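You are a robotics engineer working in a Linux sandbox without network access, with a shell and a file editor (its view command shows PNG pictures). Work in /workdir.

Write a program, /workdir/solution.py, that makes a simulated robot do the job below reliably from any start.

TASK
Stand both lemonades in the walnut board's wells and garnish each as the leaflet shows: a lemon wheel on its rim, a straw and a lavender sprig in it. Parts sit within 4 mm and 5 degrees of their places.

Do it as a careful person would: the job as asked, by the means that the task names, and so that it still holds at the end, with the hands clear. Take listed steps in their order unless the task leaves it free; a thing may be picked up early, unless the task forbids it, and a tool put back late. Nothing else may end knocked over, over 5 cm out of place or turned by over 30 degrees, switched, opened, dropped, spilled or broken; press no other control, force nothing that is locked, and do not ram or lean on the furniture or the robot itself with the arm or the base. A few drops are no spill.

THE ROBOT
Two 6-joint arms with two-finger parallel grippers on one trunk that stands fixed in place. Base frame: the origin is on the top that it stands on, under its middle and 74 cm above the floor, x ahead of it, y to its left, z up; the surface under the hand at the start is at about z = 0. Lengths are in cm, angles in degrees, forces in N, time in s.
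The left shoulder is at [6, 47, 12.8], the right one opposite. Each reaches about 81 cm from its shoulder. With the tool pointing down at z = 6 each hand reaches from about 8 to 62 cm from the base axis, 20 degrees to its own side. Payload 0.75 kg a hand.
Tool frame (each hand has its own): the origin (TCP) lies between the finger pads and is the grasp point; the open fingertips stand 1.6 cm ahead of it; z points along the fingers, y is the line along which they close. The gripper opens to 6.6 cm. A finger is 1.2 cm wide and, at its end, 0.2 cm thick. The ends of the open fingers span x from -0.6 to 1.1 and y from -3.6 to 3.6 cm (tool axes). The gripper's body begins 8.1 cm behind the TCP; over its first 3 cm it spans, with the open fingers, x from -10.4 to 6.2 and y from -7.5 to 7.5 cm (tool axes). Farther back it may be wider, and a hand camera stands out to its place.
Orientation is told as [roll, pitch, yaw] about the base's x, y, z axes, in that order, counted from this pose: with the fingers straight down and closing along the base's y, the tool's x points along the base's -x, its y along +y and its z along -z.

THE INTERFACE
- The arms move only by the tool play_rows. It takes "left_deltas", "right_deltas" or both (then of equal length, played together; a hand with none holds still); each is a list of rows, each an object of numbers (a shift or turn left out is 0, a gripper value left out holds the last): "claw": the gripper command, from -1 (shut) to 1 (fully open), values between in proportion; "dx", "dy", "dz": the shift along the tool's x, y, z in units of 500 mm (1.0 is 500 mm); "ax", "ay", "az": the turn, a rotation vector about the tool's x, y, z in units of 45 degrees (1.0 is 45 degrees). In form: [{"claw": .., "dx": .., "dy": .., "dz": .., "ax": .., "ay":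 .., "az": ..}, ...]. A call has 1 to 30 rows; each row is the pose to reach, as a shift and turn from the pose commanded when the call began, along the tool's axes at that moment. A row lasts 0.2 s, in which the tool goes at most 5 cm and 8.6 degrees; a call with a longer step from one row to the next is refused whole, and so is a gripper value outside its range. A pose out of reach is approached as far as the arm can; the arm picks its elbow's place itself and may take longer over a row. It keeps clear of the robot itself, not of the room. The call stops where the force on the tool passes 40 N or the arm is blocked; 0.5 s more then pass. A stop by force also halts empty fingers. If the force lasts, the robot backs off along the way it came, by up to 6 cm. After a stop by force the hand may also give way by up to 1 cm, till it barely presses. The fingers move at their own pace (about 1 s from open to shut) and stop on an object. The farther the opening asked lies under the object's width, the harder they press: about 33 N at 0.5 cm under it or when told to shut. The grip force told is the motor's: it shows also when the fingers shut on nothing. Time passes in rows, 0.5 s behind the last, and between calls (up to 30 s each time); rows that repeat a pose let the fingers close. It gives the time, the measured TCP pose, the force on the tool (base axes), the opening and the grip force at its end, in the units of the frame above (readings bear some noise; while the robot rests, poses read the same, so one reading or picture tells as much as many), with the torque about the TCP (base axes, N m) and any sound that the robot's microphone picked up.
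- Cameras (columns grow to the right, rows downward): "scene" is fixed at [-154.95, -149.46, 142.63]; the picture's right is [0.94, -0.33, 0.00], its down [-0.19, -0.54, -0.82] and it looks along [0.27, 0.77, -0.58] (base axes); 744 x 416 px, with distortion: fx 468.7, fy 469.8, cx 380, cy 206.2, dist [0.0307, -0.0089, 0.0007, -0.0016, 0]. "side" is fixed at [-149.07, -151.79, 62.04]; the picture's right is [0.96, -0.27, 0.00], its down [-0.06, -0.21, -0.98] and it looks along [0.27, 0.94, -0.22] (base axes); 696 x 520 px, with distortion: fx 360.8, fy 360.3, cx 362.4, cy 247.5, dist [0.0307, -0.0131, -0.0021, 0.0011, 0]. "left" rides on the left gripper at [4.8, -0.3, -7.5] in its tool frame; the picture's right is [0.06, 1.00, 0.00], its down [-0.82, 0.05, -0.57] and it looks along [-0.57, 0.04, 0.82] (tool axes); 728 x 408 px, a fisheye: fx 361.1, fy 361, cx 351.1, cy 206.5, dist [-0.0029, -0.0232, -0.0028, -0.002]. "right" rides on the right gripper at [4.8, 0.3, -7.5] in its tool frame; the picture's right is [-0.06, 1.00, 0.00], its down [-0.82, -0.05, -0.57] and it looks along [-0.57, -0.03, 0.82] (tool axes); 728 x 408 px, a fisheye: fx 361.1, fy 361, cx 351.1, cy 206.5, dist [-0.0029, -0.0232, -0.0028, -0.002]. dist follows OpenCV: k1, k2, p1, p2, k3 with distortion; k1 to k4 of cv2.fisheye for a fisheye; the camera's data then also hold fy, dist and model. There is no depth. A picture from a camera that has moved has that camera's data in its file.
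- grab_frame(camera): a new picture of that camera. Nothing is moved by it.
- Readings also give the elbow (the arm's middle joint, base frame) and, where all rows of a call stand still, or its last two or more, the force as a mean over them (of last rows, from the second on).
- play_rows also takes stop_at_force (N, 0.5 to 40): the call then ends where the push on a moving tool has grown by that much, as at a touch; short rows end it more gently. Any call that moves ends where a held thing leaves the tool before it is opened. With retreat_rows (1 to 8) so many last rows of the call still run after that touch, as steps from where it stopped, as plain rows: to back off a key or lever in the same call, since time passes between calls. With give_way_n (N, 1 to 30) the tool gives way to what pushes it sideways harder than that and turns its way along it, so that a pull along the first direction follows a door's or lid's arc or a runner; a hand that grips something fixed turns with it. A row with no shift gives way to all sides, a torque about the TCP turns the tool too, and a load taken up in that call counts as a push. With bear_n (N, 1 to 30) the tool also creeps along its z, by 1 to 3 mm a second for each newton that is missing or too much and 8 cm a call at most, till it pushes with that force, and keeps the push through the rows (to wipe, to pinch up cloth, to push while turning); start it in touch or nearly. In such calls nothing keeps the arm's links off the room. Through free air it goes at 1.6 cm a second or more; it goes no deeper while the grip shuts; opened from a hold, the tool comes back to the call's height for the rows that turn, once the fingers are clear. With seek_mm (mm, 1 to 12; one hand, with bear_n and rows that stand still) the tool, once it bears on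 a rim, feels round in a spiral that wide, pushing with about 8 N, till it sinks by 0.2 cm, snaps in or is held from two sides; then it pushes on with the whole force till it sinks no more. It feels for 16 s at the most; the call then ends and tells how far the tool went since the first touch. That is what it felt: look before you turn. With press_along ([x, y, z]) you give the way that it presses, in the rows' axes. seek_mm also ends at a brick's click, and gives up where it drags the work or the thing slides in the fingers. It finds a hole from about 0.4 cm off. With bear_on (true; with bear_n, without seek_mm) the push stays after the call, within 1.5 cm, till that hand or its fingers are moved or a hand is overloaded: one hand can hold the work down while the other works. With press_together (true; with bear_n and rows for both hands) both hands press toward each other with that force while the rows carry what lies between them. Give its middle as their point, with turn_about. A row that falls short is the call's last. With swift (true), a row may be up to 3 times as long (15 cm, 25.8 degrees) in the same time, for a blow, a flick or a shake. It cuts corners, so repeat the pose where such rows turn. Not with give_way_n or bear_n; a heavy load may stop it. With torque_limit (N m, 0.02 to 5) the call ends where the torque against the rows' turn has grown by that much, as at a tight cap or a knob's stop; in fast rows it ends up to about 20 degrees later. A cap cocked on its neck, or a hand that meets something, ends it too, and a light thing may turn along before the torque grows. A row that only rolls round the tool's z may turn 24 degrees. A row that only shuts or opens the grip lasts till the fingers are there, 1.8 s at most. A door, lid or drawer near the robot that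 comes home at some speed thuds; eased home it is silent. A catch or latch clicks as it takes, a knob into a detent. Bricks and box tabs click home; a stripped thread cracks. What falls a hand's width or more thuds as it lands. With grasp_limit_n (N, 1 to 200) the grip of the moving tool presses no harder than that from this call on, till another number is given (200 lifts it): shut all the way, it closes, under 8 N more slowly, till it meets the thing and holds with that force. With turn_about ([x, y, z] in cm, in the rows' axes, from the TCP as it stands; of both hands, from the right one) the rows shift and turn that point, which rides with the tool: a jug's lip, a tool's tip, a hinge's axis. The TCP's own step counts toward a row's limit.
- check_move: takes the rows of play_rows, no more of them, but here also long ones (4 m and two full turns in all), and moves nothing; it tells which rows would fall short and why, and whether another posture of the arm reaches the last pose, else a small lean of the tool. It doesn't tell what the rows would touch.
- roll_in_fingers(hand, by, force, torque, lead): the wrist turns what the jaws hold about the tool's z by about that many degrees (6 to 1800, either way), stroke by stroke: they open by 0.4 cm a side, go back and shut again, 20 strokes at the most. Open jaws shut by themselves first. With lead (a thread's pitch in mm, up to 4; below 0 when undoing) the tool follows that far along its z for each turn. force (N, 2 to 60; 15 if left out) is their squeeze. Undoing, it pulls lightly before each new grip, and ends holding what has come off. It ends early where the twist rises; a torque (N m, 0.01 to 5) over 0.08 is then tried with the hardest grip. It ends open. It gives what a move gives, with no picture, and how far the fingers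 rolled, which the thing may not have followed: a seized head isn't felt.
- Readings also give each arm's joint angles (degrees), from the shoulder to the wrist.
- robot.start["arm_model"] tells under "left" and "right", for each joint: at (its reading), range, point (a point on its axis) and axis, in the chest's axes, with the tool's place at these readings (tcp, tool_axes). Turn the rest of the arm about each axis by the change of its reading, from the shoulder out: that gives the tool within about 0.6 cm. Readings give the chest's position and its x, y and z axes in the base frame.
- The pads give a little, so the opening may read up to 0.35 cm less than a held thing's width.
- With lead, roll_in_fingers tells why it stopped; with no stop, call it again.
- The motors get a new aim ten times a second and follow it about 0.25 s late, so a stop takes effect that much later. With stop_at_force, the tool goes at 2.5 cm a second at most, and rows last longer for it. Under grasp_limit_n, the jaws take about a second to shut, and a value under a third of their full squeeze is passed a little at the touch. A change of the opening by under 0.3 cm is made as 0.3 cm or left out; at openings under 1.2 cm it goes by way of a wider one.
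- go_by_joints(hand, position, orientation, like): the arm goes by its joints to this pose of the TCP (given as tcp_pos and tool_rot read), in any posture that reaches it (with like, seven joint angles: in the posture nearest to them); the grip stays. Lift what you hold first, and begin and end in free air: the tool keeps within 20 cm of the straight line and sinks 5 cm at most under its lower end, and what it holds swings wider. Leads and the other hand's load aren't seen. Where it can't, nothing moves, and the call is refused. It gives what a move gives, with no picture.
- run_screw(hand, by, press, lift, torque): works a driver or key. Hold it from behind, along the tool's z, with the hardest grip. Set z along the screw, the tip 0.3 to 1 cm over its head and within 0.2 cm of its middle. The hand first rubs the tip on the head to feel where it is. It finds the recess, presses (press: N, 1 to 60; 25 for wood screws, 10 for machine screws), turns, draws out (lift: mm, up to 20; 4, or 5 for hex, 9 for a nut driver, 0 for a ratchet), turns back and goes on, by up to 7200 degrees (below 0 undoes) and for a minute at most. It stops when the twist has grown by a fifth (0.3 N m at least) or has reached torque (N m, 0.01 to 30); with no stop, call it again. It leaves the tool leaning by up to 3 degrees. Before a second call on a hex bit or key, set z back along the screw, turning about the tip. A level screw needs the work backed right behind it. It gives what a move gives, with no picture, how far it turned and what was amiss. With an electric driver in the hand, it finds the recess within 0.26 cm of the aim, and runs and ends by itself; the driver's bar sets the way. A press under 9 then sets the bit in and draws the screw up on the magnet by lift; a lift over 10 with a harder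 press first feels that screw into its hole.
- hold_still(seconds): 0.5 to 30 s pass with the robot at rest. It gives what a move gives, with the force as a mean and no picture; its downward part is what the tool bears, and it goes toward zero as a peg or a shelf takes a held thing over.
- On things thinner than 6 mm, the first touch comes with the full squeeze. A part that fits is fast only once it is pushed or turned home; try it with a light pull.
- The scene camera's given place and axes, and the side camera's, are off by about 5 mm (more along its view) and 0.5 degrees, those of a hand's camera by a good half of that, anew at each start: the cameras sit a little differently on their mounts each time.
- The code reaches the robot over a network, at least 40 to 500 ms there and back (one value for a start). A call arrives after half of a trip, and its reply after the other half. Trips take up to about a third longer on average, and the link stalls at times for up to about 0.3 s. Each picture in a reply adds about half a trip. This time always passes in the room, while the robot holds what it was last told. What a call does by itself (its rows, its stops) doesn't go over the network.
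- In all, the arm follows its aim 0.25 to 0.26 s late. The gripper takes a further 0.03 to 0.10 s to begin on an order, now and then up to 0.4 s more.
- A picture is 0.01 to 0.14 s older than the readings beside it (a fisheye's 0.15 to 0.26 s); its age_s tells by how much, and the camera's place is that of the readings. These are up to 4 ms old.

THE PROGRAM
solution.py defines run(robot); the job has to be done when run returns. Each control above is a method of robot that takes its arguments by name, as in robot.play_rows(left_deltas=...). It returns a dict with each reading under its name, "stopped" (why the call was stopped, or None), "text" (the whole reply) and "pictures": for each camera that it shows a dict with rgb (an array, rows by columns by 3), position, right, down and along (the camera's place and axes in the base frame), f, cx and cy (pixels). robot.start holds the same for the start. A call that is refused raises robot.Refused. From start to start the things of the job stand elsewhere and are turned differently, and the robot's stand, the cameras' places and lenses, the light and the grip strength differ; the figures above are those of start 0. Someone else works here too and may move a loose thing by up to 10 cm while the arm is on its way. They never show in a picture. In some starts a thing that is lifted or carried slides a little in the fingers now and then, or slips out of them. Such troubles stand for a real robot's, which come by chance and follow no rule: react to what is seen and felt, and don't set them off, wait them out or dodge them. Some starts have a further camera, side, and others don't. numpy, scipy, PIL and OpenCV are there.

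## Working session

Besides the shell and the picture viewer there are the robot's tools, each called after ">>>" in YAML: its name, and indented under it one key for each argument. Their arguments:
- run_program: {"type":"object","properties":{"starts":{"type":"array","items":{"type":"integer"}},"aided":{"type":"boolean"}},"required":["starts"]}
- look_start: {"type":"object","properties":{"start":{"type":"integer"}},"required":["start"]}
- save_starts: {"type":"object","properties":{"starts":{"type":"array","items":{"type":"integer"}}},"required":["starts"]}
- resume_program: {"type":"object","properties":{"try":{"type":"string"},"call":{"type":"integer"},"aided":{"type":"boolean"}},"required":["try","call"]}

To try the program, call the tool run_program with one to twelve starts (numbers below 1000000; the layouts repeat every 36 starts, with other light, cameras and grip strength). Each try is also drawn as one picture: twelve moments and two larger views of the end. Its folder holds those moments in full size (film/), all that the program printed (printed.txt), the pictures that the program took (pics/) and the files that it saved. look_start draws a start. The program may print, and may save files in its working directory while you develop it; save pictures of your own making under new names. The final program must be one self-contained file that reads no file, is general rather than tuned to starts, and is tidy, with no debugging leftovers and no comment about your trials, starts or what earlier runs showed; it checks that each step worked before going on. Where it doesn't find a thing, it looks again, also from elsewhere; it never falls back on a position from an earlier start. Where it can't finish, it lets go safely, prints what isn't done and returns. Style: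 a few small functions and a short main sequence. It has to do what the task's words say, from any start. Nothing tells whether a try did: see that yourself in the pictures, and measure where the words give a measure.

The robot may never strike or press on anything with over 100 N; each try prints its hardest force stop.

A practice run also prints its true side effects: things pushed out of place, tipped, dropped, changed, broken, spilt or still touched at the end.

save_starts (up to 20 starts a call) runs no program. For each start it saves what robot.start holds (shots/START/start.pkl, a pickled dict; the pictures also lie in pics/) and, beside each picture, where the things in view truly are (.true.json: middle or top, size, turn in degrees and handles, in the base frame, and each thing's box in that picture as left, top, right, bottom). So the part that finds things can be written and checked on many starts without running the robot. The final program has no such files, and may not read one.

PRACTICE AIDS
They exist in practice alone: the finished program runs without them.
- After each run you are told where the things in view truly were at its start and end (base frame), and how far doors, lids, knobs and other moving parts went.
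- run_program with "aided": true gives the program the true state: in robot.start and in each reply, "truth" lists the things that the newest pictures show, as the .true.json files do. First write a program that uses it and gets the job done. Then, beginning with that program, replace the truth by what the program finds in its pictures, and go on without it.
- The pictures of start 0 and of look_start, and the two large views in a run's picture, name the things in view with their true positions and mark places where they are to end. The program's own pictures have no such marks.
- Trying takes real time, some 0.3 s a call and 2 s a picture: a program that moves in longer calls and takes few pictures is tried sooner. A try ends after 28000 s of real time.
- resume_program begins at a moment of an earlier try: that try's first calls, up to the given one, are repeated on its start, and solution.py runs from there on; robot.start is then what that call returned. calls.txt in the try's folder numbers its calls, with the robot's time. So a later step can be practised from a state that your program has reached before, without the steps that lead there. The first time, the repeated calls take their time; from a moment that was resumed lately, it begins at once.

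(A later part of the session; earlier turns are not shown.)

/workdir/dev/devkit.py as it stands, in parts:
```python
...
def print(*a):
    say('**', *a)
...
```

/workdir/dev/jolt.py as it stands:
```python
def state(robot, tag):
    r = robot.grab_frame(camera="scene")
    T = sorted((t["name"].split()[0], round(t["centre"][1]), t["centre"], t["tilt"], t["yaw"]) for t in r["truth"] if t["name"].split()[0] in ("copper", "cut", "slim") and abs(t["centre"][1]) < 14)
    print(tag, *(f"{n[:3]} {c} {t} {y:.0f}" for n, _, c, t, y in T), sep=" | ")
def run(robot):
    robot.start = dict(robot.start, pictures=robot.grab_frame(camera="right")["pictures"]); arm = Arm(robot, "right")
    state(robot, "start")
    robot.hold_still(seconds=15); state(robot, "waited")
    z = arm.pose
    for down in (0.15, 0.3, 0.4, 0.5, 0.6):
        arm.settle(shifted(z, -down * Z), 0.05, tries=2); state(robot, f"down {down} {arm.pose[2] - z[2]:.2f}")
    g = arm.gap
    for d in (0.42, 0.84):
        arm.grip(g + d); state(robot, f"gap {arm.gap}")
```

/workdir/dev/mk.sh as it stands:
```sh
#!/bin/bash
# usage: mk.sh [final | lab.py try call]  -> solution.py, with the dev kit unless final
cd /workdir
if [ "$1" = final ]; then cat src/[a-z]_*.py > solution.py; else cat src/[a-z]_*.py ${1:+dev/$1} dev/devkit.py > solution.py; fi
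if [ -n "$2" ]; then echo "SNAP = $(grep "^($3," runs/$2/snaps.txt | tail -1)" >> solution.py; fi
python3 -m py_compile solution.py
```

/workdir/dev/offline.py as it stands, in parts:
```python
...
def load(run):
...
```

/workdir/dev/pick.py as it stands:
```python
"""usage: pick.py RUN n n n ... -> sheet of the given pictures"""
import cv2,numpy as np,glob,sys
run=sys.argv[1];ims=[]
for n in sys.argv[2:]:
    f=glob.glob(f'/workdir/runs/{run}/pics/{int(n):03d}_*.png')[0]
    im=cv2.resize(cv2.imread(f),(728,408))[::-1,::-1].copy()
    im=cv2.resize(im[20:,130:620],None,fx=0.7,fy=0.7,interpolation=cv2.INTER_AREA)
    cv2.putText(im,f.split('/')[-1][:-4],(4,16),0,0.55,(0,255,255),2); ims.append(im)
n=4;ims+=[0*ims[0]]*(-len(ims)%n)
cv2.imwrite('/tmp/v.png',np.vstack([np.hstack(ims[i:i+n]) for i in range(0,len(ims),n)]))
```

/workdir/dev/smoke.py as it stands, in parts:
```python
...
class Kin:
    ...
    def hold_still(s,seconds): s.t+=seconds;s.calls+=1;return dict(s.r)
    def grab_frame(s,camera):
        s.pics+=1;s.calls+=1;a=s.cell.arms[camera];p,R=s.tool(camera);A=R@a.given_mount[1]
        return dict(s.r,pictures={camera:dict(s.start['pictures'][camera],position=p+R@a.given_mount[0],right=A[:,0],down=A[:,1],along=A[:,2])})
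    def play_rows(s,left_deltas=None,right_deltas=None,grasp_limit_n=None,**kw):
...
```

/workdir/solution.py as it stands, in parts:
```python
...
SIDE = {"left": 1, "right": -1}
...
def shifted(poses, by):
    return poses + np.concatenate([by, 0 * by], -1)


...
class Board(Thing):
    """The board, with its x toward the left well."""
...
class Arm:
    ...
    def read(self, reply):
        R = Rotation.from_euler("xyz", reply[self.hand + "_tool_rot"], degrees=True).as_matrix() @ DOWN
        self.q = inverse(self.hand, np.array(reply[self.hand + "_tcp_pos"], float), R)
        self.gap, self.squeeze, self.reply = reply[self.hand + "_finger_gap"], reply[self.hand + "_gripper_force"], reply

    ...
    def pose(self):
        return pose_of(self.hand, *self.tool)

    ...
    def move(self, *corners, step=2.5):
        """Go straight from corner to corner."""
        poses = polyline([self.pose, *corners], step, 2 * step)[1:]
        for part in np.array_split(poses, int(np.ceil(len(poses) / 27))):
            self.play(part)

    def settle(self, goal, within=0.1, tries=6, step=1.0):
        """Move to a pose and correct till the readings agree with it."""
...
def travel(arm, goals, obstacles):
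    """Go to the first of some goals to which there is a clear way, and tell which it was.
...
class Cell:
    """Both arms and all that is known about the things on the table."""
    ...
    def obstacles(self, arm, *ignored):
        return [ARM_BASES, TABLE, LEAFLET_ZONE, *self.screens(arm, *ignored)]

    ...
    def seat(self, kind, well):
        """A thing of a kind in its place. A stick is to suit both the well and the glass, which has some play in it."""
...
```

>>> resume_program:
  try: "114_start88"
  call: 694
  aided: true

```text
start 88: the program ran to its end; ended at 1317 s after 22 calls; force stops 0; side effects: none; picture: runs/120_start88/film.png
truly, at the start (base frame, cm): walnut serving board middle [18.1, 0.2, 0.9], turned -98.0 degrees; slim lemonade glass middle [1.8, 11.4, 7.5], turned -68.0 degrees; slit lemon wheel middle [5.1, -23.0, 3.2], turned -20.0 degrees; copper straw middle [22.0, -24.1, 10.6], turned -87.0 degrees; cut lavender sprig middle [19.1, 23.2, 11.2], turned -98.0 degrees; slim lemonade glass middle [9.3, 32.5, 7.5], turned -103.0 degrees; slit lemon wheel middle [3.1, -28.2, 3.2], turned -20.0 degrees; copper straw middle [22.3, -29.7, 10.6], turned -87.0 degrees; cut lavender sprig middle [33.3, 32.7, 11.2], turned -88.0 degrees; leaflet middle [46.2, -4.5, 13.3], turned -97.0 degrees; white bud vase middle [18.7, 25.8, 3.5], turned -97.0 degrees; bamboo straw holder middle [22.1, -26.9, 2.5], turned -87.0 degrees; white bud vase middle [32.1, 35.0, 3.5], turned -86.0 degrees; steel garnish dish middle [7.3, -26.7, 1.8], turned -110.0 degrees
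truly, at the end (base frame, cm): walnut serving board middle [18.1, 0.2, 0.9], turned -98.0 degrees; slim lemonade glass middle [17.4, -5.8, 8.3], turned -27.0 degrees; slit lemon wheel middle [19.5, 8.7, 15.4], turned -98.0 degrees; copper straw middle [18.3, -5.1, 12.0], turned -73.0 degrees; cut lavender sprig middle [18.7, 23.2, 11.2], turned -97.0 degrees; slim lemonade glass middle [19.1, 6.0, 8.3], turned 152.0 degrees; slit lemon wheel middle [17.1, -8.5, 15.4], turned -98.0 degrees; copper straw middle [20.6, 5.1, 12.0], turned -76.0 degrees; cut lavender sprig middle [33.4, 32.8, 11.2], turned -89.0 degrees; bamboo straw holder middle [22.1, -26.9, 2.5], turned -87.0 degrees; leaflet middle [46.2, -4.5, 13.3], turned -97.0 degrees; steel garnish dish middle [7.2, -26.7, 1.8], turned -110.0 degrees; white bud vase middle [18.7, 25.8, 3.5], turned -97.0 degrees; white bud vase middle [32.1, 35.0, 3.5], turned -86.0 degrees
start | cop [18.2, -5.1, 12.5] 0 -74 | cop [19.6, 5.4, 12.0] 0 -75 | sli [17.4, -5.8, 8.3] 0 -27 | sli [19.1, 6.0, 8.3] 0 152
waited | cop [18.3, -5.0, 12.6] 0 -74 | cop [19.6, 5.4, 12.0] 0 -75 | sli [17.4, -5.8, 8.3] 0 -27 | sli [19.1, 6.0, 8.3] 0 152
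down 0.15 -0.22 | cop [18.1, -5.1, 12.2] 0 -74 | cop [19.6, 5.4, 12.0] 0 -75 | sli [17.4, -5.8, 8.3] 0 -27 | sli [19.1, 6.0, 8.3] 0 152
down 0.3 -0.14 | cop [18.2, -5.0, 12.3] 0 -73 | cop [19.6, 5.4, 12.0] 0 -75 | sli [17.4, -5.8, 8.3] 0 -27 | sli [19.1, 6.0, 8.3] 0 152
down 0.4 -0.45 | cop [18.2, -5.1, 12.0] 0 -74 | cop [20.6, 5.1, 12.0] 6 -76 | sli [17.4, -5.8, 8.3] 0 -27 | sli [19.1, 6.0, 8.3] 0 152
down 0.5 -0.46 | cop [18.2, -5.0, 12.0] 0 -74 | cop [20.6, 5.1, 12.0] 6 -76 | sli [17.4, -5.8, 8.3] 0 -27 | sli [19.1, 6.0, 8.3] 0 152
down 0.6 -0.45 | cop [18.3, -5.1, 12.0] 0 -73 | cop [20.6, 5.1, 12.0] 6 -76 | sli [17.4, -5.8, 8.3] 0 -27 | sli [19.1, 6.0, 8.3] 0 152
gap 1.08 | cop [18.3, -5.1, 12.0] 0 -73 | cop [20.6, 5.1, 12.0] 6 -76 | sli [17.4, -5.8, 8.3] 0 -27 | sli [19.1, 6.0, 8.3] 0 152
gap 1.47 | cop [18.3, -5.1, 12.0] 0 -73 | cop [20.6, 5.1, 12.0] 6 -76 | sli [17.4, -5.8, 8.3] 0 -27 | sli [19.1, 6.0, 8.3] 0 152
```

```bash
cd /workdir; python3 - <<'E'
s=open('dev/jolt.py').read()
s=s[:s.index('    robot.hold_still')]+'''    z = arm.pose
    for side in (0.6, 0.9, 1.1, 1.3, 1.5, 1.7, 0):
        arm.settle(shifted(z, side * np.array([0.7, 0.7, 0]) + 0.2 * Z), 0.1, tries=2); state(robot, f"side {side}")
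    for down in (0.3, 0.5):
        arm.settle(shifted(z, -down * Z), 0.05, tries=2); state(robot, f"down {down} {arm.pose[2] - z[2]:.2f}")
'''
open('dev/jolt.py','w').write(s)
E
cat src/[a-f]_*.py dev/jolt.py > solution.py
```

```text
(no output)
```

>>> resume_program:
  try: "114_start88"
  call: 694
  aided: true

```text
start 88: the program ran to its end; ended at 1307 s after 27 calls; force stops 0; side effects: gn straw1 is still touched; picture: runs/121_start88/film.png
truly, at the start (base frame, cm): walnut serving board middle [18.1, 0.2, 0.9], turned -98.0 degrees; slim lemonade glass middle [1.8, 11.4, 7.5], turned -68.0 degrees; slit lemon wheel middle [5.1, -23.0, 3.2], turned -20.0 degrees; copper straw middle [22.0, -24.1, 10.6], turned -87.0 degrees; cut lavender sprig middle [19.1, 23.2, 11.2], turned -98.0 degrees; slim lemonade glass middle [9.3, 32.5, 7.5], turned -103.0 degrees; slit lemon wheel middle [3.1, -28.2, 3.2], turned -20.0 degrees; copper straw middle [22.3, -29.7, 10.6], turned -87.0 degrees; cut lavender sprig middle [33.3, 32.7, 11.2], turned -88.0 degrees; leaflet middle [46.2, -4.5, 13.3], turned -97.0 degrees; white bud vase middle [18.7, 25.8, 3.5], turned -97.0 degrees; bamboo straw holder middle [22.1, -26.9, 2.5], turned -87.0 degrees; white bud vase middle [32.1, 35.0, 3.5], turned -86.0 degrees; steel garnish dish middle [7.3, -26.7, 1.8], turned -110.0 degrees
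truly, at the end (base frame, cm): walnut serving board middle [18.1, 0.2, 0.9], turned -98.0 degrees; slim lemonade glass middle [17.4, -5.8, 8.3], turned -27.0 degrees; slit lemon wheel middle [19.5, 8.7, 15.4], turned -98.0 degrees; copper straw middle [18.0, -5.5, 12.0], turned -72.0 degrees; cut lavender sprig middle [18.7, 23.2, 11.2], turned -97.0 degrees; slim lemonade glass middle [19.1, 6.0, 8.3], turned 152.0 degrees; slit lemon wheel middle [17.1, -8.5, 15.4], turned -98.0 degrees; copper straw middle [19.9, 7.2, 11.9], turned -76.0 degrees; cut lavender sprig middle [33.4, 32.8, 11.2], turned -89.0 degrees; bamboo straw holder middle [22.1, -26.9, 2.5], turned -87.0 degrees; leaflet middle [46.2, -4.5, 13.3], turned -97.0 degrees; steel garnish dish middle [7.2, -26.7, 1.8], turned -110.0 degrees; white bud vase middle [18.7, 25.8, 3.5], turned -97.0 degrees; white bud vase middle [32.1, 35.0, 3.5], turned -86.0 degrees
start | cop [18.2, -5.1, 12.5] 0 -74 | cop [19.6, 5.4, 12.0] 0 -75 | sli [17.4, -5.8, 8.3] 0 -27 | sli [19.1, 6.0, 8.3] 0 152
side 0.6 | cop [18.6, -4.7, 12.6] 1 -73 | cop [19.9, 7.2, 11.9] 11 -76 | sli [17.4, -5.8, 8.3] 0 -27 | sli [19.1, 6.0, 8.3] 0 152
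side 0.9 | cop [18.9, -4.6, 12.6] 1 -74 | cop [19.9, 7.2, 11.9] 11 -76 | sli [17.4, -5.8, 8.3] 0 -27 | sli [19.1, 6.0, 8.3] 0 152
side 1.1 | cop [18.9, -4.5, 12.5] 2 -73 | cop [19.9, 7.2, 11.9] 11 -76 | sli [17.4, -5.8, 8.3] 0 -27 | sli [19.1, 6.0, 8.3] 0 152
side 1.3 | cop [19.0, -4.4, 12.7] 2 -73 | cop [19.9, 7.2, 11.9] 11 -76 | sli [17.4, -5.8, 8.3] 0 -27 | sli [19.1, 6.0, 8.3] 0 152
side 1.5 | cop [19.1, -4.3, 12.7] 2 -72 | cop [19.9, 7.2, 11.9] 11 -76 | sli [17.5, -5.8, 8.3] 1 -27 | sli [19.1, 6.0, 8.3] 0 152
side 1.7 | cop [19.2, -4.2, 12.7] 3 -72 | cop [19.9, 7.2, 11.9] 11 -76 | sli [17.6, -5.7, 8.4] 1 -27 | sli [19.1, 6.0, 8.3] 0 152
side 0 | cop [18.0, -5.5, 12.5] 3 -72 | cop [19.9, 7.2, 11.9] 11 -76 | sli [17.4, -5.8, 8.3] 0 -27 | sli [19.1, 6.0, 8.3] 0 152
down 0.3 -0.17 | cop [17.9, -5.3, 12.3] 3 -72 | cop [19.9, 7.2, 11.9] 11 -76 | sli [17.4, -5.8, 8.3] 0 -27 | sli [19.1, 6.0, 8.3] 0 152
down 0.5 -0.45 | cop [18.0, -5.5, 12.0] 3 -72 | cop [19.9, 7.2, 11.9] 11 -76 | sli [17.4, -5.8, 8.3] 0 -27 | sli [19.1, 6.0, 8.3] 0 152
```

```bash
cd /workdir; cat > dev/mkjolt.py <<'E'
import pickle,sys
st=pickle.load(open(f'/tmp/cal_{sys.argv[1]}.pkl','rb'))
L=lambda x:[L(y) for y in x] if isinstance(x,tuple) else x.tolist()
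print('STATE =',{k:L(v) for k,v in st.items()})
print('''
def revive(robot):
    robot.start = dict(robot.start, pictures={h: robot.grab_frame(camera=h)["pictures"][h] for h in SIDE})
    cell = Cell(robot); cell.board = Board(*map(np.array, STATE["board"]))
    for h, a in cell.arms.items(): a.calibration, a.mount = np.array(STATE[h][0]), tuple(map(np.array, STATE[h][1]))
    return cell
def state(robot, tag):
    r = robot.grab_frame(camera="scene")
    T = sorted((t["name"].split()[0], round(t["centre"][1]), t["centre"], t["tilt"], t["yaw"]) for t in r["truth"] if t["name"].split()[0] in ("copper", "cut") and abs(t["centre"][1]) < 14)
    print(tag, *(f"{n[:3]} {c} {t} {y:.0f}" for n, _, c, t, y in T), sep=" | ")
''')
E
cat > dev/jolt.py <<'E'
def run(robot):
    cell = revive(robot); L, R = cell.arms["left"], cell.arms["right"]
    for k in (Glass, Wheel):
        for w in (0, 1): cell.placed[k, w] = cell.seat(k, w)
    cell.placed[Straw, 0] = cell.seat(Straw, 0)
    travel(L, [np.array([21, 19, 17, -97, 22, 0.0])], cell.obstacles(L))
    robot.hold_still(seconds=3)
    robot.grab_frame(camera="left"); robot.grab_frame(camera="left"); state(robot, "before")
    r = robot.play_rows(right_deltas=[{"claw": 2 * 1.1 / 6.6 - 1}]); print(r["time_s"], r["right_finger_gap"])
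    for i in range(8):
        r = robot.grab_frame(camera="left"); print(r.get("time_s"), r["pictures"]["left"].get("age_s"), [(t["centre"], t["tilt"]) for t in r["truth"] if t["name"].startswith("copper")])
    state(robot, "after")
E
(cat src/[a-f]_*.py; python3 dev/mkjolt.py 114_start88; cat dev/jolt.py) > solution.py; python3 -m py_compile solution.py
```

```text
(no output)
```

>>> resume_program:
  try: "114_start88"
  call: 694
  aided: true

```text
start 88: the program ran to its end; ended at 1295 s after 18 calls; force stops 0; side effects: gn straw1 is still touched; picture: runs/122_start88/film.png
truly, at the start (base frame, cm): walnut serving board middle [18.1, 0.2, 0.9], turned -98.0 degrees; slim lemonade glass middle [1.8, 11.4, 7.5], turned -68.0 degrees; slit lemon wheel middle [5.1, -23.0, 3.2], turned -20.0 degrees; copper straw middle [22.0, -24.1, 10.6], turned -87.0 degrees; cut lavender sprig middle [19.1, 23.2, 11.2], turned -98.0 degrees; slim lemonade glass middle [9.3, 32.5, 7.5], turned -103.0 degrees; slit lemon wheel middle [3.1, -28.2, 3.2], turned -20.0 degrees; copper straw middle [22.3, -29.7, 10.6], turned -87.0 degrees; cut lavender sprig middle [33.3, 32.7, 11.2], turned -88.0 degrees; leaflet middle [46.2, -4.5, 13.3], turned -97.0 degrees; white bud vase middle [18.7, 25.8, 3.5], turned -97.0 degrees; bamboo straw holder middle [22.1, -26.9, 2.5], turned -87.0 degrees; white bud vase middle [32.1, 35.0, 3.5], turned -86.0 degrees; steel garnish dish middle [7.3, -26.7, 1.8], turned -110.0 degrees
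truly, at the end (base frame, cm): walnut serving board middle [18.1, 0.2, 0.9], turned -98.0 degrees; slim lemonade glass middle [17.4, -5.8, 8.3], turned -27.0 degrees; slit lemon wheel middle [19.5, 8.7, 15.4], turned -98.0 degrees; copper straw middle [18.5, -5.0, 12.0], turned -72.0 degrees; cut lavender sprig middle [18.7, 23.2, 11.2], turned -97.0 degrees; slim lemonade glass middle [19.1, 6.0, 8.3], turned 152.0 degrees; slit lemon wheel middle [17.1, -8.5, 15.4], turned -98.0 degrees; copper straw middle [19.6, 5.4, 12.0], turned -75.0 degrees; cut lavender sprig middle [33.4, 32.8, 11.2], turned -89.0 degrees; white bud vase middle [18.7, 25.8, 3.5], turned -97.0 degrees; white bud vase middle [32.1, 35.0, 3.5], turned -86.0 degrees; bamboo straw holder middle [22.1, -26.9, 2.5], turned -87.0 degrees; leaflet middle [46.2, -4.5, 13.3], turned -97.0 degrees; steel garnish dish middle [7.2, -26.7, 1.8], turned -110.0 degrees
before | cop [18.3, -5.0, 12.6] 0 -74 | cop [19.6, 5.4, 12.0] 0 -75
1290.4 1.08
None 0.169 [([18.5, -5.0, 12.0], 0), ([19.6, 5.4, 12.0], 0)]
None 0.174 [([18.5, -5.0, 12.0], 0), ([19.6, 5.4, 12.0], 0)]
None 0.17 [([18.5, -5.0, 12.0], 0), ([19.6, 5.4, 12.0], 0)]
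None 0.152 [([18.5, -5.0, 12.0], 0), ([19.6, 5.4, 12.0], 0)]
None 0.18 [([18.5, -5.0, 12.0], 0), ([19.6, 5.4, 12.0], 0)]
None 0.152 [([18.5, -5.0, 12.0], 0), ([19.6, 5.4, 12.0], 0)]
None 0.158 [([18.5, -5.0, 12.0], 0), ([19.6, 5.4, 12.0], 0)]
None 0.153 [([18.5, -5.0, 12.0], 0), ([19.6, 5.4, 12.0], 0)]
after | cop [18.5, -5.0, 12.0] 0 -72 | cop [19.6, 5.4, 12.0] 0 -75
```

```bash
cd /workdir; ls runs/122_start88/pics | grep png | tr '\n' ' '; cat > /tmp/b.py <<'E'
import cv2,numpy as np,glob,sys
fs=sorted(f for f in glob.glob(f'/workdir/runs/{sys.argv[1]}/pics/*left.png') if '/000_' not in f)
ims=[cv2.imread(f).astype(np.float32) for f in fs]
a=ims[1];out=[a[::-1,::-1]]
for b in (ims[2],ims[3],ims[-1]): out.append((128+5*cv2.GaussianBlur(b-a,(0,0),1))[::-1,::-1])
out=[o[:,150:600] for o in out]
cv2.imwrite('/tmp/v.png',np.hstack(out))
E
python3 /tmp/b.py 122_start88
```

```text
757_left.png 758_right.png 762_left.png 763_left.png 764_scene.png 766_left.png 767_left.png 768_left.png 769_left.png 770_left.png 771_left.png 772_left.png 773_left.png 774_scene.png [ WARN:0@0.129] global loadsave.cpp:1063 imwrite_ Unsupported depth image for selected encoder is fallbacked to CV_8U.
```

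View /tmp/v.png

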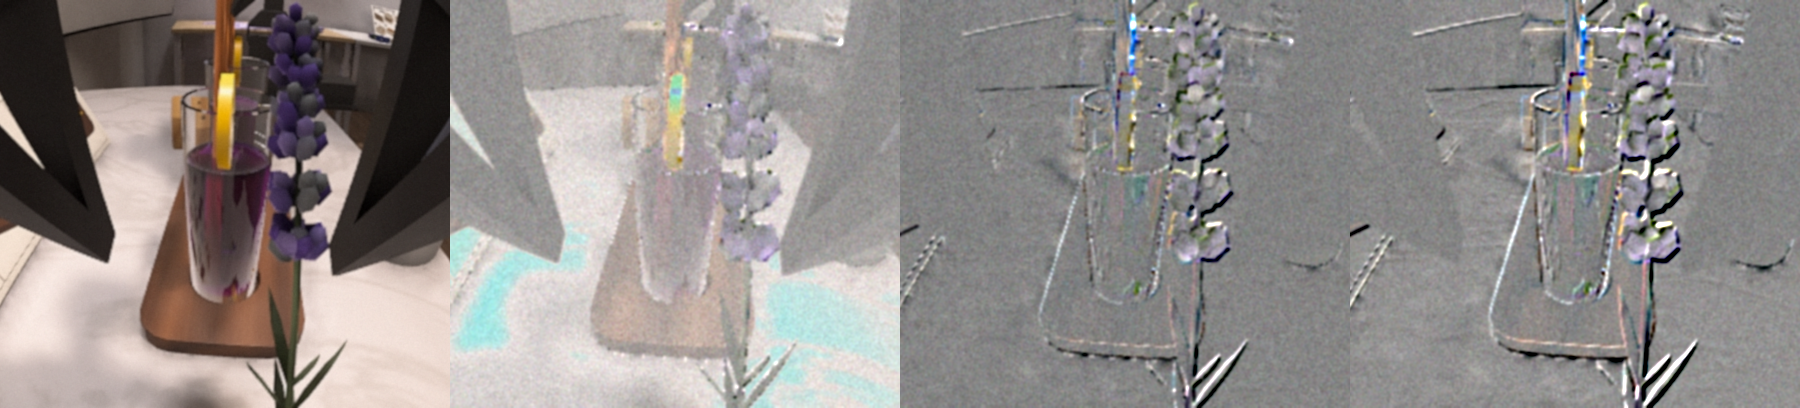

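```bash
cd /workdir; cat > dev/jolt.py <<'E'
def run(robot):
    cell = revive(robot); L, R = cell.arms["left"], cell.arms["right"]
    for k in (Glass, Wheel):
        for w in (0, 1): cell.placed[k, w] = cell.seat(k, w)
    cell.placed[Straw, 0] = cell.seat(Straw, 0)
    travel(L, [np.array([27.4, 11, 20, -135, 22, 0.0])], cell.obstacles(L) + [np.array([[19, 24, 3, 0, 24], [34, 31, 4, 0, 24.]])])
    robot.hold_still(seconds=3)
    z = R.pose
    def burst(n):
        for i in range(n):
            r = robot.grab_frame(camera="left"); print([(t["centre"], t["tilt"]) for t in r["truth"] if t["name"].startswith("copper")])
    burst(1)
    for down in (0.1, 0.2, 0.3, 0.4, 0.5, 0.6, 0.7):
        R.move(shifted(z, -down * Z)); print(down, R.pose[2] - z[2], R.reply["time_s"]); burst(3)
    state(robot, "after")
E
(cat src/[a-f]_*.py; python3 dev/mkjolt.py 114_start88; cat dev/jolt.py) > solution.py; python3 -m py_compile solution.py
```

```text
(no output)
```

>>> resume_program:
  try: "114_start88"
  call: 694
  aided: true

```text
start 88: the program ran to its end; ended at 1310 s after 35 calls; force stops 0; side effects: gn straw1 is still touched; picture: runs/123_start88/film.png
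truly, at the start (base frame, cm): walnut serving board middle [18.1, 0.2, 0.9], turned -98.0 degrees; slim lemonade glass middle [1.8, 11.4, 7.5], turned -68.0 degrees; slit lemon wheel middle [5.1, -23.0, 3.2], turned -20.0 degrees; copper straw middle [22.0, -24.1, 10.6], turned -87.0 degrees; cut lavender sprig middle [19.1, 23.2, 11.2], turned -98.0 degrees; slim lemonade glass middle [9.3, 32.5, 7.5], turned -103.0 degrees; slit lemon wheel middle [3.1, -28.2, 3.2], turned -20.0 degrees; copper straw middle [22.3, -29.7, 10.6], turned -87.0 degrees; cut lavender sprig middle [33.3, 32.7, 11.2], turned -88.0 degrees; leaflet middle [46.2, -4.5, 13.3], turned -97.0 degrees; white bud vase middle [18.7, 25.8, 3.5], turned -97.0 degrees; bamboo straw holder middle [22.1, -26.9, 2.5], turned -87.0 degrees; white bud vase middle [32.1, 35.0, 3.5], turned -86.0 degrees; steel garnish dish middle [7.3, -26.7, 1.8], turned -110.0 degrees
truly, at the end (base frame, cm): walnut serving board middle [18.1, 0.2, 0.9], turned -98.0 degrees; slim lemonade glass middle [17.4, -5.8, 8.3], turned -27.0 degrees; slit lemon wheel middle [19.5, 8.7, 15.4], turned -98.0 degrees; copper straw middle [18.2, -5.0, 12.0], turned -72.0 degrees; cut lavender sprig middle [18.7, 23.2, 11.2], turned -97.0 degrees; slim lemonade glass middle [19.1, 6.0, 8.3], turned 152.0 degrees; slit lemon wheel middle [17.1, -8.5, 15.4], turned -98.0 degrees; copper straw middle [19.6, 5.4, 12.0], turned -75.0 degrees; cut lavender sprig middle [33.4, 32.8, 11.2], turned -89.0 degrees; white bud vase middle [18.7, 25.8, 3.5], turned -97.0 degrees; leaflet middle [46.2, -4.5, 13.3], turned -97.0 degrees; bamboo straw holder middle [22.1, -26.9, 2.5], turned -87.0 degrees; white bud vase middle [32.1, 35.0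, 3.5], turned -86.0 degrees; steel garnish dish middle [7.2, -26.7, 1.8], turned -110.0 degrees
[([18.3, -5.0, 12.6], 0), ([19.6, 5.4, 12.0], 0)]
0.1 -0.019806022317311545 1291.4
[([18.4, -5.1, 12.4], 1), ([19.6, 5.4, 12.0], 0)]
[([18.4, -5.1, 12.4], 1), ([19.6, 5.4, 12.0], 0)]
[([18.4, -5.1, 12.4], 1), ([19.6, 5.4, 12.0], 0)]
0.2 -0.2508665041141711 1294.1
[([18.3, -5.1, 12.2], 0), ([19.6, 5.4, 12.0], 0)]
[([18.3, -5.1, 12.2], 0), ([19.6, 5.4, 12.0], 0)]
[([18.3, -5.1, 12.2], 0), ([19.6, 5.4, 12.0], 0)]
0.3 -0.19923819380747432 1296.9
[([18.2, -5.0, 12.3], 0), ([19.6, 5.4, 12.0], 0)]
[([18.2, -5.0, 12.3], 0), ([19.6, 5.4, 12.0], 0)]
[([18.2, -5.0, 12.3], 0), ([19.6, 5.4, 12.0], 0)]
0.4 -0.46103124006428686 1299.6
[([18.1, -5.2, 12.0], 0), ([19.6, 5.4, 12.0], 0)]
[([18.1, -5.2, 12.0], 0), ([19.6, 5.4, 12.0], 0)]
[([18.1, -5.2, 12.0], 0), ([19.6, 5.4, 12.0], 0)]
0.5 -0.46006984370297843 1302.3
[([18.1, -5.0, 12.0], 0), ([19.6, 5.4, 12.0], 0)]
[([18.1, -5.0, 12.0], 0), ([19.6, 5.4, 12.0], 0)]
[([18.1, -5.0, 12.0], 0), ([19.6, 5.4, 12.0], 0)]
0.6 -0.4611177394822974 1305.0
[([18.2, -5.1, 12.0], 0), ([19.6, 5.4, 12.0], 0)]
[([18.2, -5.1, 12.0], 0), ([19.6, 5.4, 12.0], 0)]
[([18.2, -5.1, 12.0], 0), ([19.6, 5.4, 12.0], 0)]
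0.7 -0.47747076017454404 1307.7
[([18.2, -5.0, 12.0], 1), ([19.6, 5.4, 12.0], 0)]
[([18.2, -5.0, 12.0], 1), ([19.6, 5.4, 12.0], 0)]
[([18.2, -5.0, 12.0], 1), ([19.6, 5.4, 12.0], 0)]
after | cop [18.2, -5.0, 12.0] 1 -72 | cop [19.6, 5.4, 12.0] 0 -75
```

```bash
cd /workdir; cat > dev/jolt.py <<'E'
def run(robot):
    cell = revive(robot); L, R = cell.arms["left"], cell.arms["right"]
    for k in (Glass, Wheel):
        for w in (0, 1): cell.placed[k, w] = cell.seat(k, w)
    cell.placed[Straw, 0] = cell.seat(Straw, 0)
    for goal in GOALS:
        travel(L, [np.array(goal, float)], cell.obstacles(L) + [np.array([[19, 24, 3, 0, 24], [34, 31, 4, 0, 24.]])])
        robot.hold_still(seconds=3); state(robot, "left moved")
    z = R.pose
    for down in (0.25, 0.5, 0.65):
        R.move(shifted(z, -down * Z)); state(robot, f"down {R.pose[2] - z[2]:.2f}")
E
cat > dev/j.sh <<'E'
cd /workdir; (cat src/[a-f]_*.py; python3 dev/mkjolt.py $1; echo "$2"; cat dev/jolt.py) > solution.py; python3 -m py_compile solution.py; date
E
bash dev/j.sh 114_start88 "GOALS=[[27.4, 11, 20, -135, 22, 0],[19,38,33,-50,10,0]]"
```

```text
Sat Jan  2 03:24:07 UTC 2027
```

>>> resume_program:
  try: "114_start88"
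  call: 694
  aided: true

```text
start 88: the program ran to its end; ended at 1305 s after 16 calls; force stops 0; side effects: gn straw1 is still touched; picture: runs/124_start88/film.png
truly, at the start (base frame, cm): walnut serving board middle [18.1, 0.2, 0.9], turned -98.0 degrees; slim lemonade glass middle [1.8, 11.4, 7.5], turned -68.0 degrees; slit lemon wheel middle [5.1, -23.0, 3.2], turned -20.0 degrees; copper straw middle [22.0, -24.1, 10.6], turned -87.0 degrees; cut lavender sprig middle [19.1, 23.2, 11.2], turned -98.0 degrees; slim lemonade glass middle [9.3, 32.5, 7.5], turned -103.0 degrees; slit lemon wheel middle [3.1, -28.2, 3.2], turned -20.0 degrees; copper straw middle [22.3, -29.7, 10.6], turned -87.0 degrees; cut lavender sprig middle [33.3, 32.7, 11.2], turned -88.0 degrees; leaflet middle [46.2, -4.5, 13.3], turned -97.0 degrees; white bud vase middle [18.7, 25.8, 3.5], turned -97.0 degrees; bamboo straw holder middle [22.1, -26.9, 2.5], turned -87.0 degrees; white bud vase middle [32.1, 35.0, 3.5], turned -86.0 degrees; steel garnish dish middle [7.3, -26.7, 1.8], turned -110.0 degrees
truly, at the end (base frame, cm): walnut serving board middle [18.1, 0.2, 0.9], turned -98.0 degrees; slim lemonade glass middle [17.4, -5.8, 8.3], turned -27.0 degrees; slit lemon wheel middle [19.4, 8.7, 15.4], turned -98.0 degrees; copper straw middle [18.3, -5.1, 12.0], turned -73.0 degrees; cut lavender sprig middle [18.7, 23.2, 11.2], turned -97.0 degrees; slim lemonade glass middle [19.1, 6.0, 8.3], turned 152.0 degrees; slit lemon wheel middle [17.1, -8.5, 15.4], turned -98.0 degrees; copper straw middle [19.9, 7.2, 11.9], turned -76.0 degrees; cut lavender sprig middle [33.4, 32.8, 11.2], turned -89.0 degrees; bamboo straw holder middle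 [22.1, -26.9, 2.5], turned -87.0 degrees; leaflet middle [46.2, -4.5, 13.3], turned -97.0 degrees; steel garnish dish middle [7.2, -26.7, 1.8], turned -110.0 degrees; white bud vase middle [18.7, 25.8, 3.5], turned -97.0 degrees; white bud vase middle [32.1, 35.0, 3.5], turned -86.0 degrees
left moved | cop [18.3, -5.0, 12.6] 0 -74 | cop [19.6, 5.4, 12.0] 0 -75
left moved | cop [18.3, -5.0, 12.6] 0 -74 | cop [19.6, 5.4, 12.0] 0 -75
down -0.18 | cop [18.4, -5.1, 12.3] 1 -74 | cop [19.6, 5.4, 12.0] 0 -75
down -0.45 | cop [18.3, -5.1, 12.0] 1 -73 | cop [20.8, 6.0, 12.0] 8 -76
down -0.45 | cop [18.3, -5.1, 12.0] 0 -73 | cop [19.9, 7.2, 11.9] 11 -76
```

```bash
cd /workdir; cat > dev/jolt.py <<'E'
def run(robot):
    cell = revive(robot); L, R = cell.arms["left"], cell.arms["right"]
    for k in (Glass, Wheel):
        for w in (0, 1): cell.placed[k, w] = cell.seat(k, w)
    cell.placed[Straw, 0] = cell.seat(Straw, 0)
    z = R.pose
    for goal in GOALS:
        travel(L, [np.array(goal, float)], cell.obstacles(L) + [np.array([[19, 24, 3, 0, 24], [34, 31, 4, 0, 24.]])])
        robot.hold_still(seconds=8)
        R.move(shifted(z, -0.3 * Z)); R.move(shifted(z, -0.6 * Z)); low = R.pose[2] - z[2]; R.move(shifted(z, 0.3 * Z)); state(robot, f"{goal} down {low:.2f}")
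E
bash dev/j.sh 114_start88 "GOALS=[[27.4, 11, 20, -135, 22, 0],[26,14,26,-120,20,0],[25,18,29,-100,15,0],[23,23,31,-80,10,0],[21,30,33,-60,10,0],[19,38,33,-50,10,0],[19,38,33,-50,10,0]]"
```

```text
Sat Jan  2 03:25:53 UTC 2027
```

>>> resume_program:
  try: "114_start88"
  call: 694
  aided: true

```text
start 88: the program ran to its end; ended at 1393 s after 51 calls; force stops 0; side effects: gn straw1 is still touched; picture: runs/125_start88/film.png
truly, at the start (base frame, cm): walnut serving board middle [18.1, 0.2, 0.9], turned -98.0 degrees; slim lemonade glass middle [1.8, 11.4, 7.5], turned -68.0 degrees; slit lemon wheel middle [5.1, -23.0, 3.2], turned -20.0 degrees; copper straw middle [22.0, -24.1, 10.6], turned -87.0 degrees; cut lavender sprig middle [19.1, 23.2, 11.2], turned -98.0 degrees; slim lemonade glass middle [9.3, 32.5, 7.5], turned -103.0 degrees; slit lemon wheel middle [3.1, -28.2, 3.2], turned -20.0 degrees; copper straw middle [22.3, -29.7, 10.6], turned -87.0 degrees; cut lavender sprig middle [33.3, 32.7, 11.2], turned -88.0 degrees; leaflet middle [46.2, -4.5, 13.3], turned -97.0 degrees; white bud vase middle [18.7, 25.8, 3.5], turned -97.0 degrees; bamboo straw holder middle [22.1, -26.9, 2.5], turned -87.0 degrees; white bud vase middle [32.1, 35.0, 3.5], turned -86.0 degrees; steel garnish dish middle [7.3, -26.7, 1.8], turned -110.0 degrees
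truly, at the end (base frame, cm): walnut serving board middle [18.1, 0.2, 0.9], turned -98.0 degrees; slim lemonade glass middle [17.4, -5.8, 8.3], turned -27.0 degrees; slit lemon wheel middle [19.5, 8.7, 15.4], turned -98.0 degrees; copper straw middle [18.1, -5.3, 12.7], turned -71.0 degrees; cut lavender sprig middle [18.7, 23.2, 11.2], turned -97.0 degrees; slim lemonade glass middle [19.1, 6.0, 8.3], turned 152.0 degrees; slit lemon wheel middle [17.1, -8.5, 15.4], turned -98.0 degrees; copper straw middle [19.6, 5.4, 12.0], turned -75.0 degrees; cut lavender sprig middle [33.4, 32.8, 11.2], turned -89.0 degrees; bamboo straw holder middle [22.1, -26.9, 2.5], turned -87.0 degrees; leaflet middle [46.2, -4.5, 13.3], turned -97.0 degrees; steel garnish dish middle [7.2, -26.7, 1.8], turned -110.0 degrees; white bud vase middle [18.7, 25.8, 3.5], turned -97.0 degrees; white bud vase middle [32.1, 35.0, 3.5], turned -86.0 degrees
[27.4, 11, 20, -135, 22, 0] down -0.44 | cop [18.1, -5.1, 12.6] 1 -73 | cop [19.6, 5.4, 12.0] 0 -75
[26, 14, 26, -120, 20, 0] down -0.43 | cop [18.1, -5.2, 12.7] 1 -72 | cop [19.6, 5.4, 12.0] 0 -75
[25, 18, 29, -100, 15, 0] down -0.45 | cop [18.3, -5.1, 12.6] 1 -73 | cop [19.6, 5.4, 12.0] 0 -75
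[23, 23, 31, -80, 10, 0] down -0.46 | cop [17.8, -5.1, 12.7] 1 -71 | cop [19.6, 5.4, 12.0] 0 -75
[21, 30, 33, -60, 10, 0] down -0.47 | cop [18.0, -5.3, 12.6] 2 -71 | cop [19.6, 5.4, 12.0] 0 -75
[19, 38, 33, -50, 10, 0] down -0.48 | cop [18.2, -5.4, 12.6] 2 -71 | cop [19.6, 5.4, 12.0] 0 -75
[19, 38, 33, -50, 10, 0] down -0.49 | cop [18.1, -5.3, 12.7] 2 -71 | cop [19.6, 5.4, 12.0] 0 -75
```

```bash
cd /workdir; bash dev/j.sh 114_start88 "GOALS=[[25,18,29,-100,15,0]]"
```

```text
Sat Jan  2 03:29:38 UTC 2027
```

>>> resume_program:
  try: "114_start88"
  call: 694
  aided: true

```text
start 88: the program ran to its end; ended at 1297 s after 9 calls; force stops 0; side effects: gn straw1 is still touched; picture: runs/126_start88/film.png
truly, at the start (base frame, cm): walnut serving board middle [18.1, 0.2, 0.9], turned -98.0 degrees; slim lemonade glass middle [1.8, 11.4, 7.5], turned -68.0 degrees; slit lemon wheel middle [5.1, -23.0, 3.2], turned -20.0 degrees; copper straw middle [22.0, -24.1, 10.6], turned -87.0 degrees; cut lavender sprig middle [19.1, 23.2, 11.2], turned -98.0 degrees; slim lemonade glass middle [9.3, 32.5, 7.5], turned -103.0 degrees; slit lemon wheel middle [3.1, -28.2, 3.2], turned -20.0 degrees; copper straw middle [22.3, -29.7, 10.6], turned -87.0 degrees; cut lavender sprig middle [33.3, 32.7, 11.2], turned -88.0 degrees; leaflet middle [46.2, -4.5, 13.3], turned -97.0 degrees; white bud vase middle [18.7, 25.8, 3.5], turned -97.0 degrees; bamboo straw holder middle [22.1, -26.9, 2.5], turned -87.0 degrees; white bud vase middle [32.1, 35.0, 3.5], turned -86.0 degrees; steel garnish dish middle [7.3, -26.7, 1.8], turned -110.0 degrees
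truly, at the end (base frame, cm): walnut serving board middle [18.1, 0.2, 0.9], turned -98.0 degrees; slim lemonade glass middle [17.4, -5.8, 8.3], turned -27.0 degrees; slit lemon wheel middle [19.5, 8.7, 15.4], turned -98.0 degrees; copper straw middle [18.1, -5.0, 12.6], turned -73.0 degrees; cut lavender sprig middle [18.7, 23.2, 11.2], turned -97.0 degrees; slim lemonade glass middle [19.1, 6.0, 8.3], turned 152.0 degrees; slit lemon wheel middle [17.1, -8.5, 15.4], turned -98.0 degrees; copper straw middle [20.5, 4.9, 12.0], turned -76.0 degrees; cut lavender sprig middle [33.4, 32.8, 11.2], turned -89.0 degrees; white bud vase middle [18.7, 25.8, 3.5], turned -97.0 degrees; bamboo straw holder middle [22.1, -26.9, 2.5], turned -87.0 degrees; leaflet middle [46.2, -4.5, 13.3], turned -97.0 degrees; steel garnish dish middle [7.2, -26.7, 1.8], turned -110.0 degrees; white bud vase middle [32.1, 35.0, 3.5], turned -86.0 degrees
[25, 18, 29, -100, 15, 0] down -0.46 | cop [18.1, -5.0, 12.6] 1 -73 | cop [20.5, 4.9, 12.0] 6 -76
```

```bash
cd /workdir; bash dev/j.sh 114_start88 "GOALS=[[20,12,26,-90,20,0]]"
```

```text
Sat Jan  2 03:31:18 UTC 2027
```

>>> resume_program:
  try: "114_start88"
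  call: 694
  aided: true

```text
start 88: the program ran to its end; ended at 1297 s after 9 calls; force stops 0; side effects: gn straw1 is still touched; picture: runs/127_start88/film.png
truly, at the start (base frame, cm): walnut serving board middle [18.1, 0.2, 0.9], turned -98.0 degrees; slim lemonade glass middle [1.8, 11.4, 7.5], turned -68.0 degrees; slit lemon wheel middle [5.1, -23.0, 3.2], turned -20.0 degrees; copper straw middle [22.0, -24.1, 10.6], turned -87.0 degrees; cut lavender sprig middle [19.1, 23.2, 11.2], turned -98.0 degrees; slim lemonade glass middle [9.3, 32.5, 7.5], turned -103.0 degrees; slit lemon wheel middle [3.1, -28.2, 3.2], turned -20.0 degrees; copper straw middle [22.3, -29.7, 10.6], turned -87.0 degrees; cut lavender sprig middle [33.3, 32.7, 11.2], turned -88.0 degrees; leaflet middle [46.2, -4.5, 13.3], turned -97.0 degrees; white bud vase middle [18.7, 25.8, 3.5], turned -97.0 degrees; bamboo straw holder middle [22.1, -26.9, 2.5], turned -87.0 degrees; white bud vase middle [32.1, 35.0, 3.5], turned -86.0 degrees; steel garnish dish middle [7.3, -26.7, 1.8], turned -110.0 degrees
truly, at the end (base frame, cm): walnut serving board middle [18.1, 0.2, 0.9], turned -98.0 degrees; slim lemonade glass middle [17.4, -5.8, 8.3], turned -27.0 degrees; slit lemon wheel middle [19.5, 8.7, 15.4], turned -98.0 degrees; copper straw middle [18.3, -5.1, 12.7], turned -74.0 degrees; cut lavender sprig middle [18.7, 23.2, 11.2], turned -97.0 degrees; slim lemonade glass middle [19.1, 6.0, 8.3], turned 152.0 degrees; slit lemon wheel middle [17.1, -8.5, 15.4], turned -98.0 degrees; copper straw middle [19.6, 5.4, 12.0], turned -75.0 degrees; cut lavender sprig middle [33.4, 32.8, 11.2], turned -89.0 degrees; white bud vase middle [18.7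, 25.8, 3.5], turned -97.0 degrees; bamboo straw holder middle [22.1, -26.9, 2.5], turned -87.0 degrees; leaflet middle [46.2, -4.5, 13.3], turned -97.0 degrees; steel garnish dish middle [7.2, -26.7, 1.8], turned -110.0 degrees; white bud vase middle [32.1, 35.0, 3.5], turned -86.0 degrees
[20, 12, 26, -90, 20, 0] down -0.39 | cop [18.3, -5.1, 12.7] 1 -74 | cop [19.6, 5.4, 12.0] 0 -75
```

```bash
cd /workdir; dev/mk.sh final; python3 dev/pick.py 114_start89 1050 1059 1061 1065 1071 1079 1100 1102 1108 1115 1120 1123; cp /tmp/v.png /tmp/v1.png; python3 dev/pick.py 114_start93 1023 1042 1058 1072 1127 1135 1141 1151 1160 1164 1170 1173 1177 1186 1192 1200
```

```text
(no output)
```

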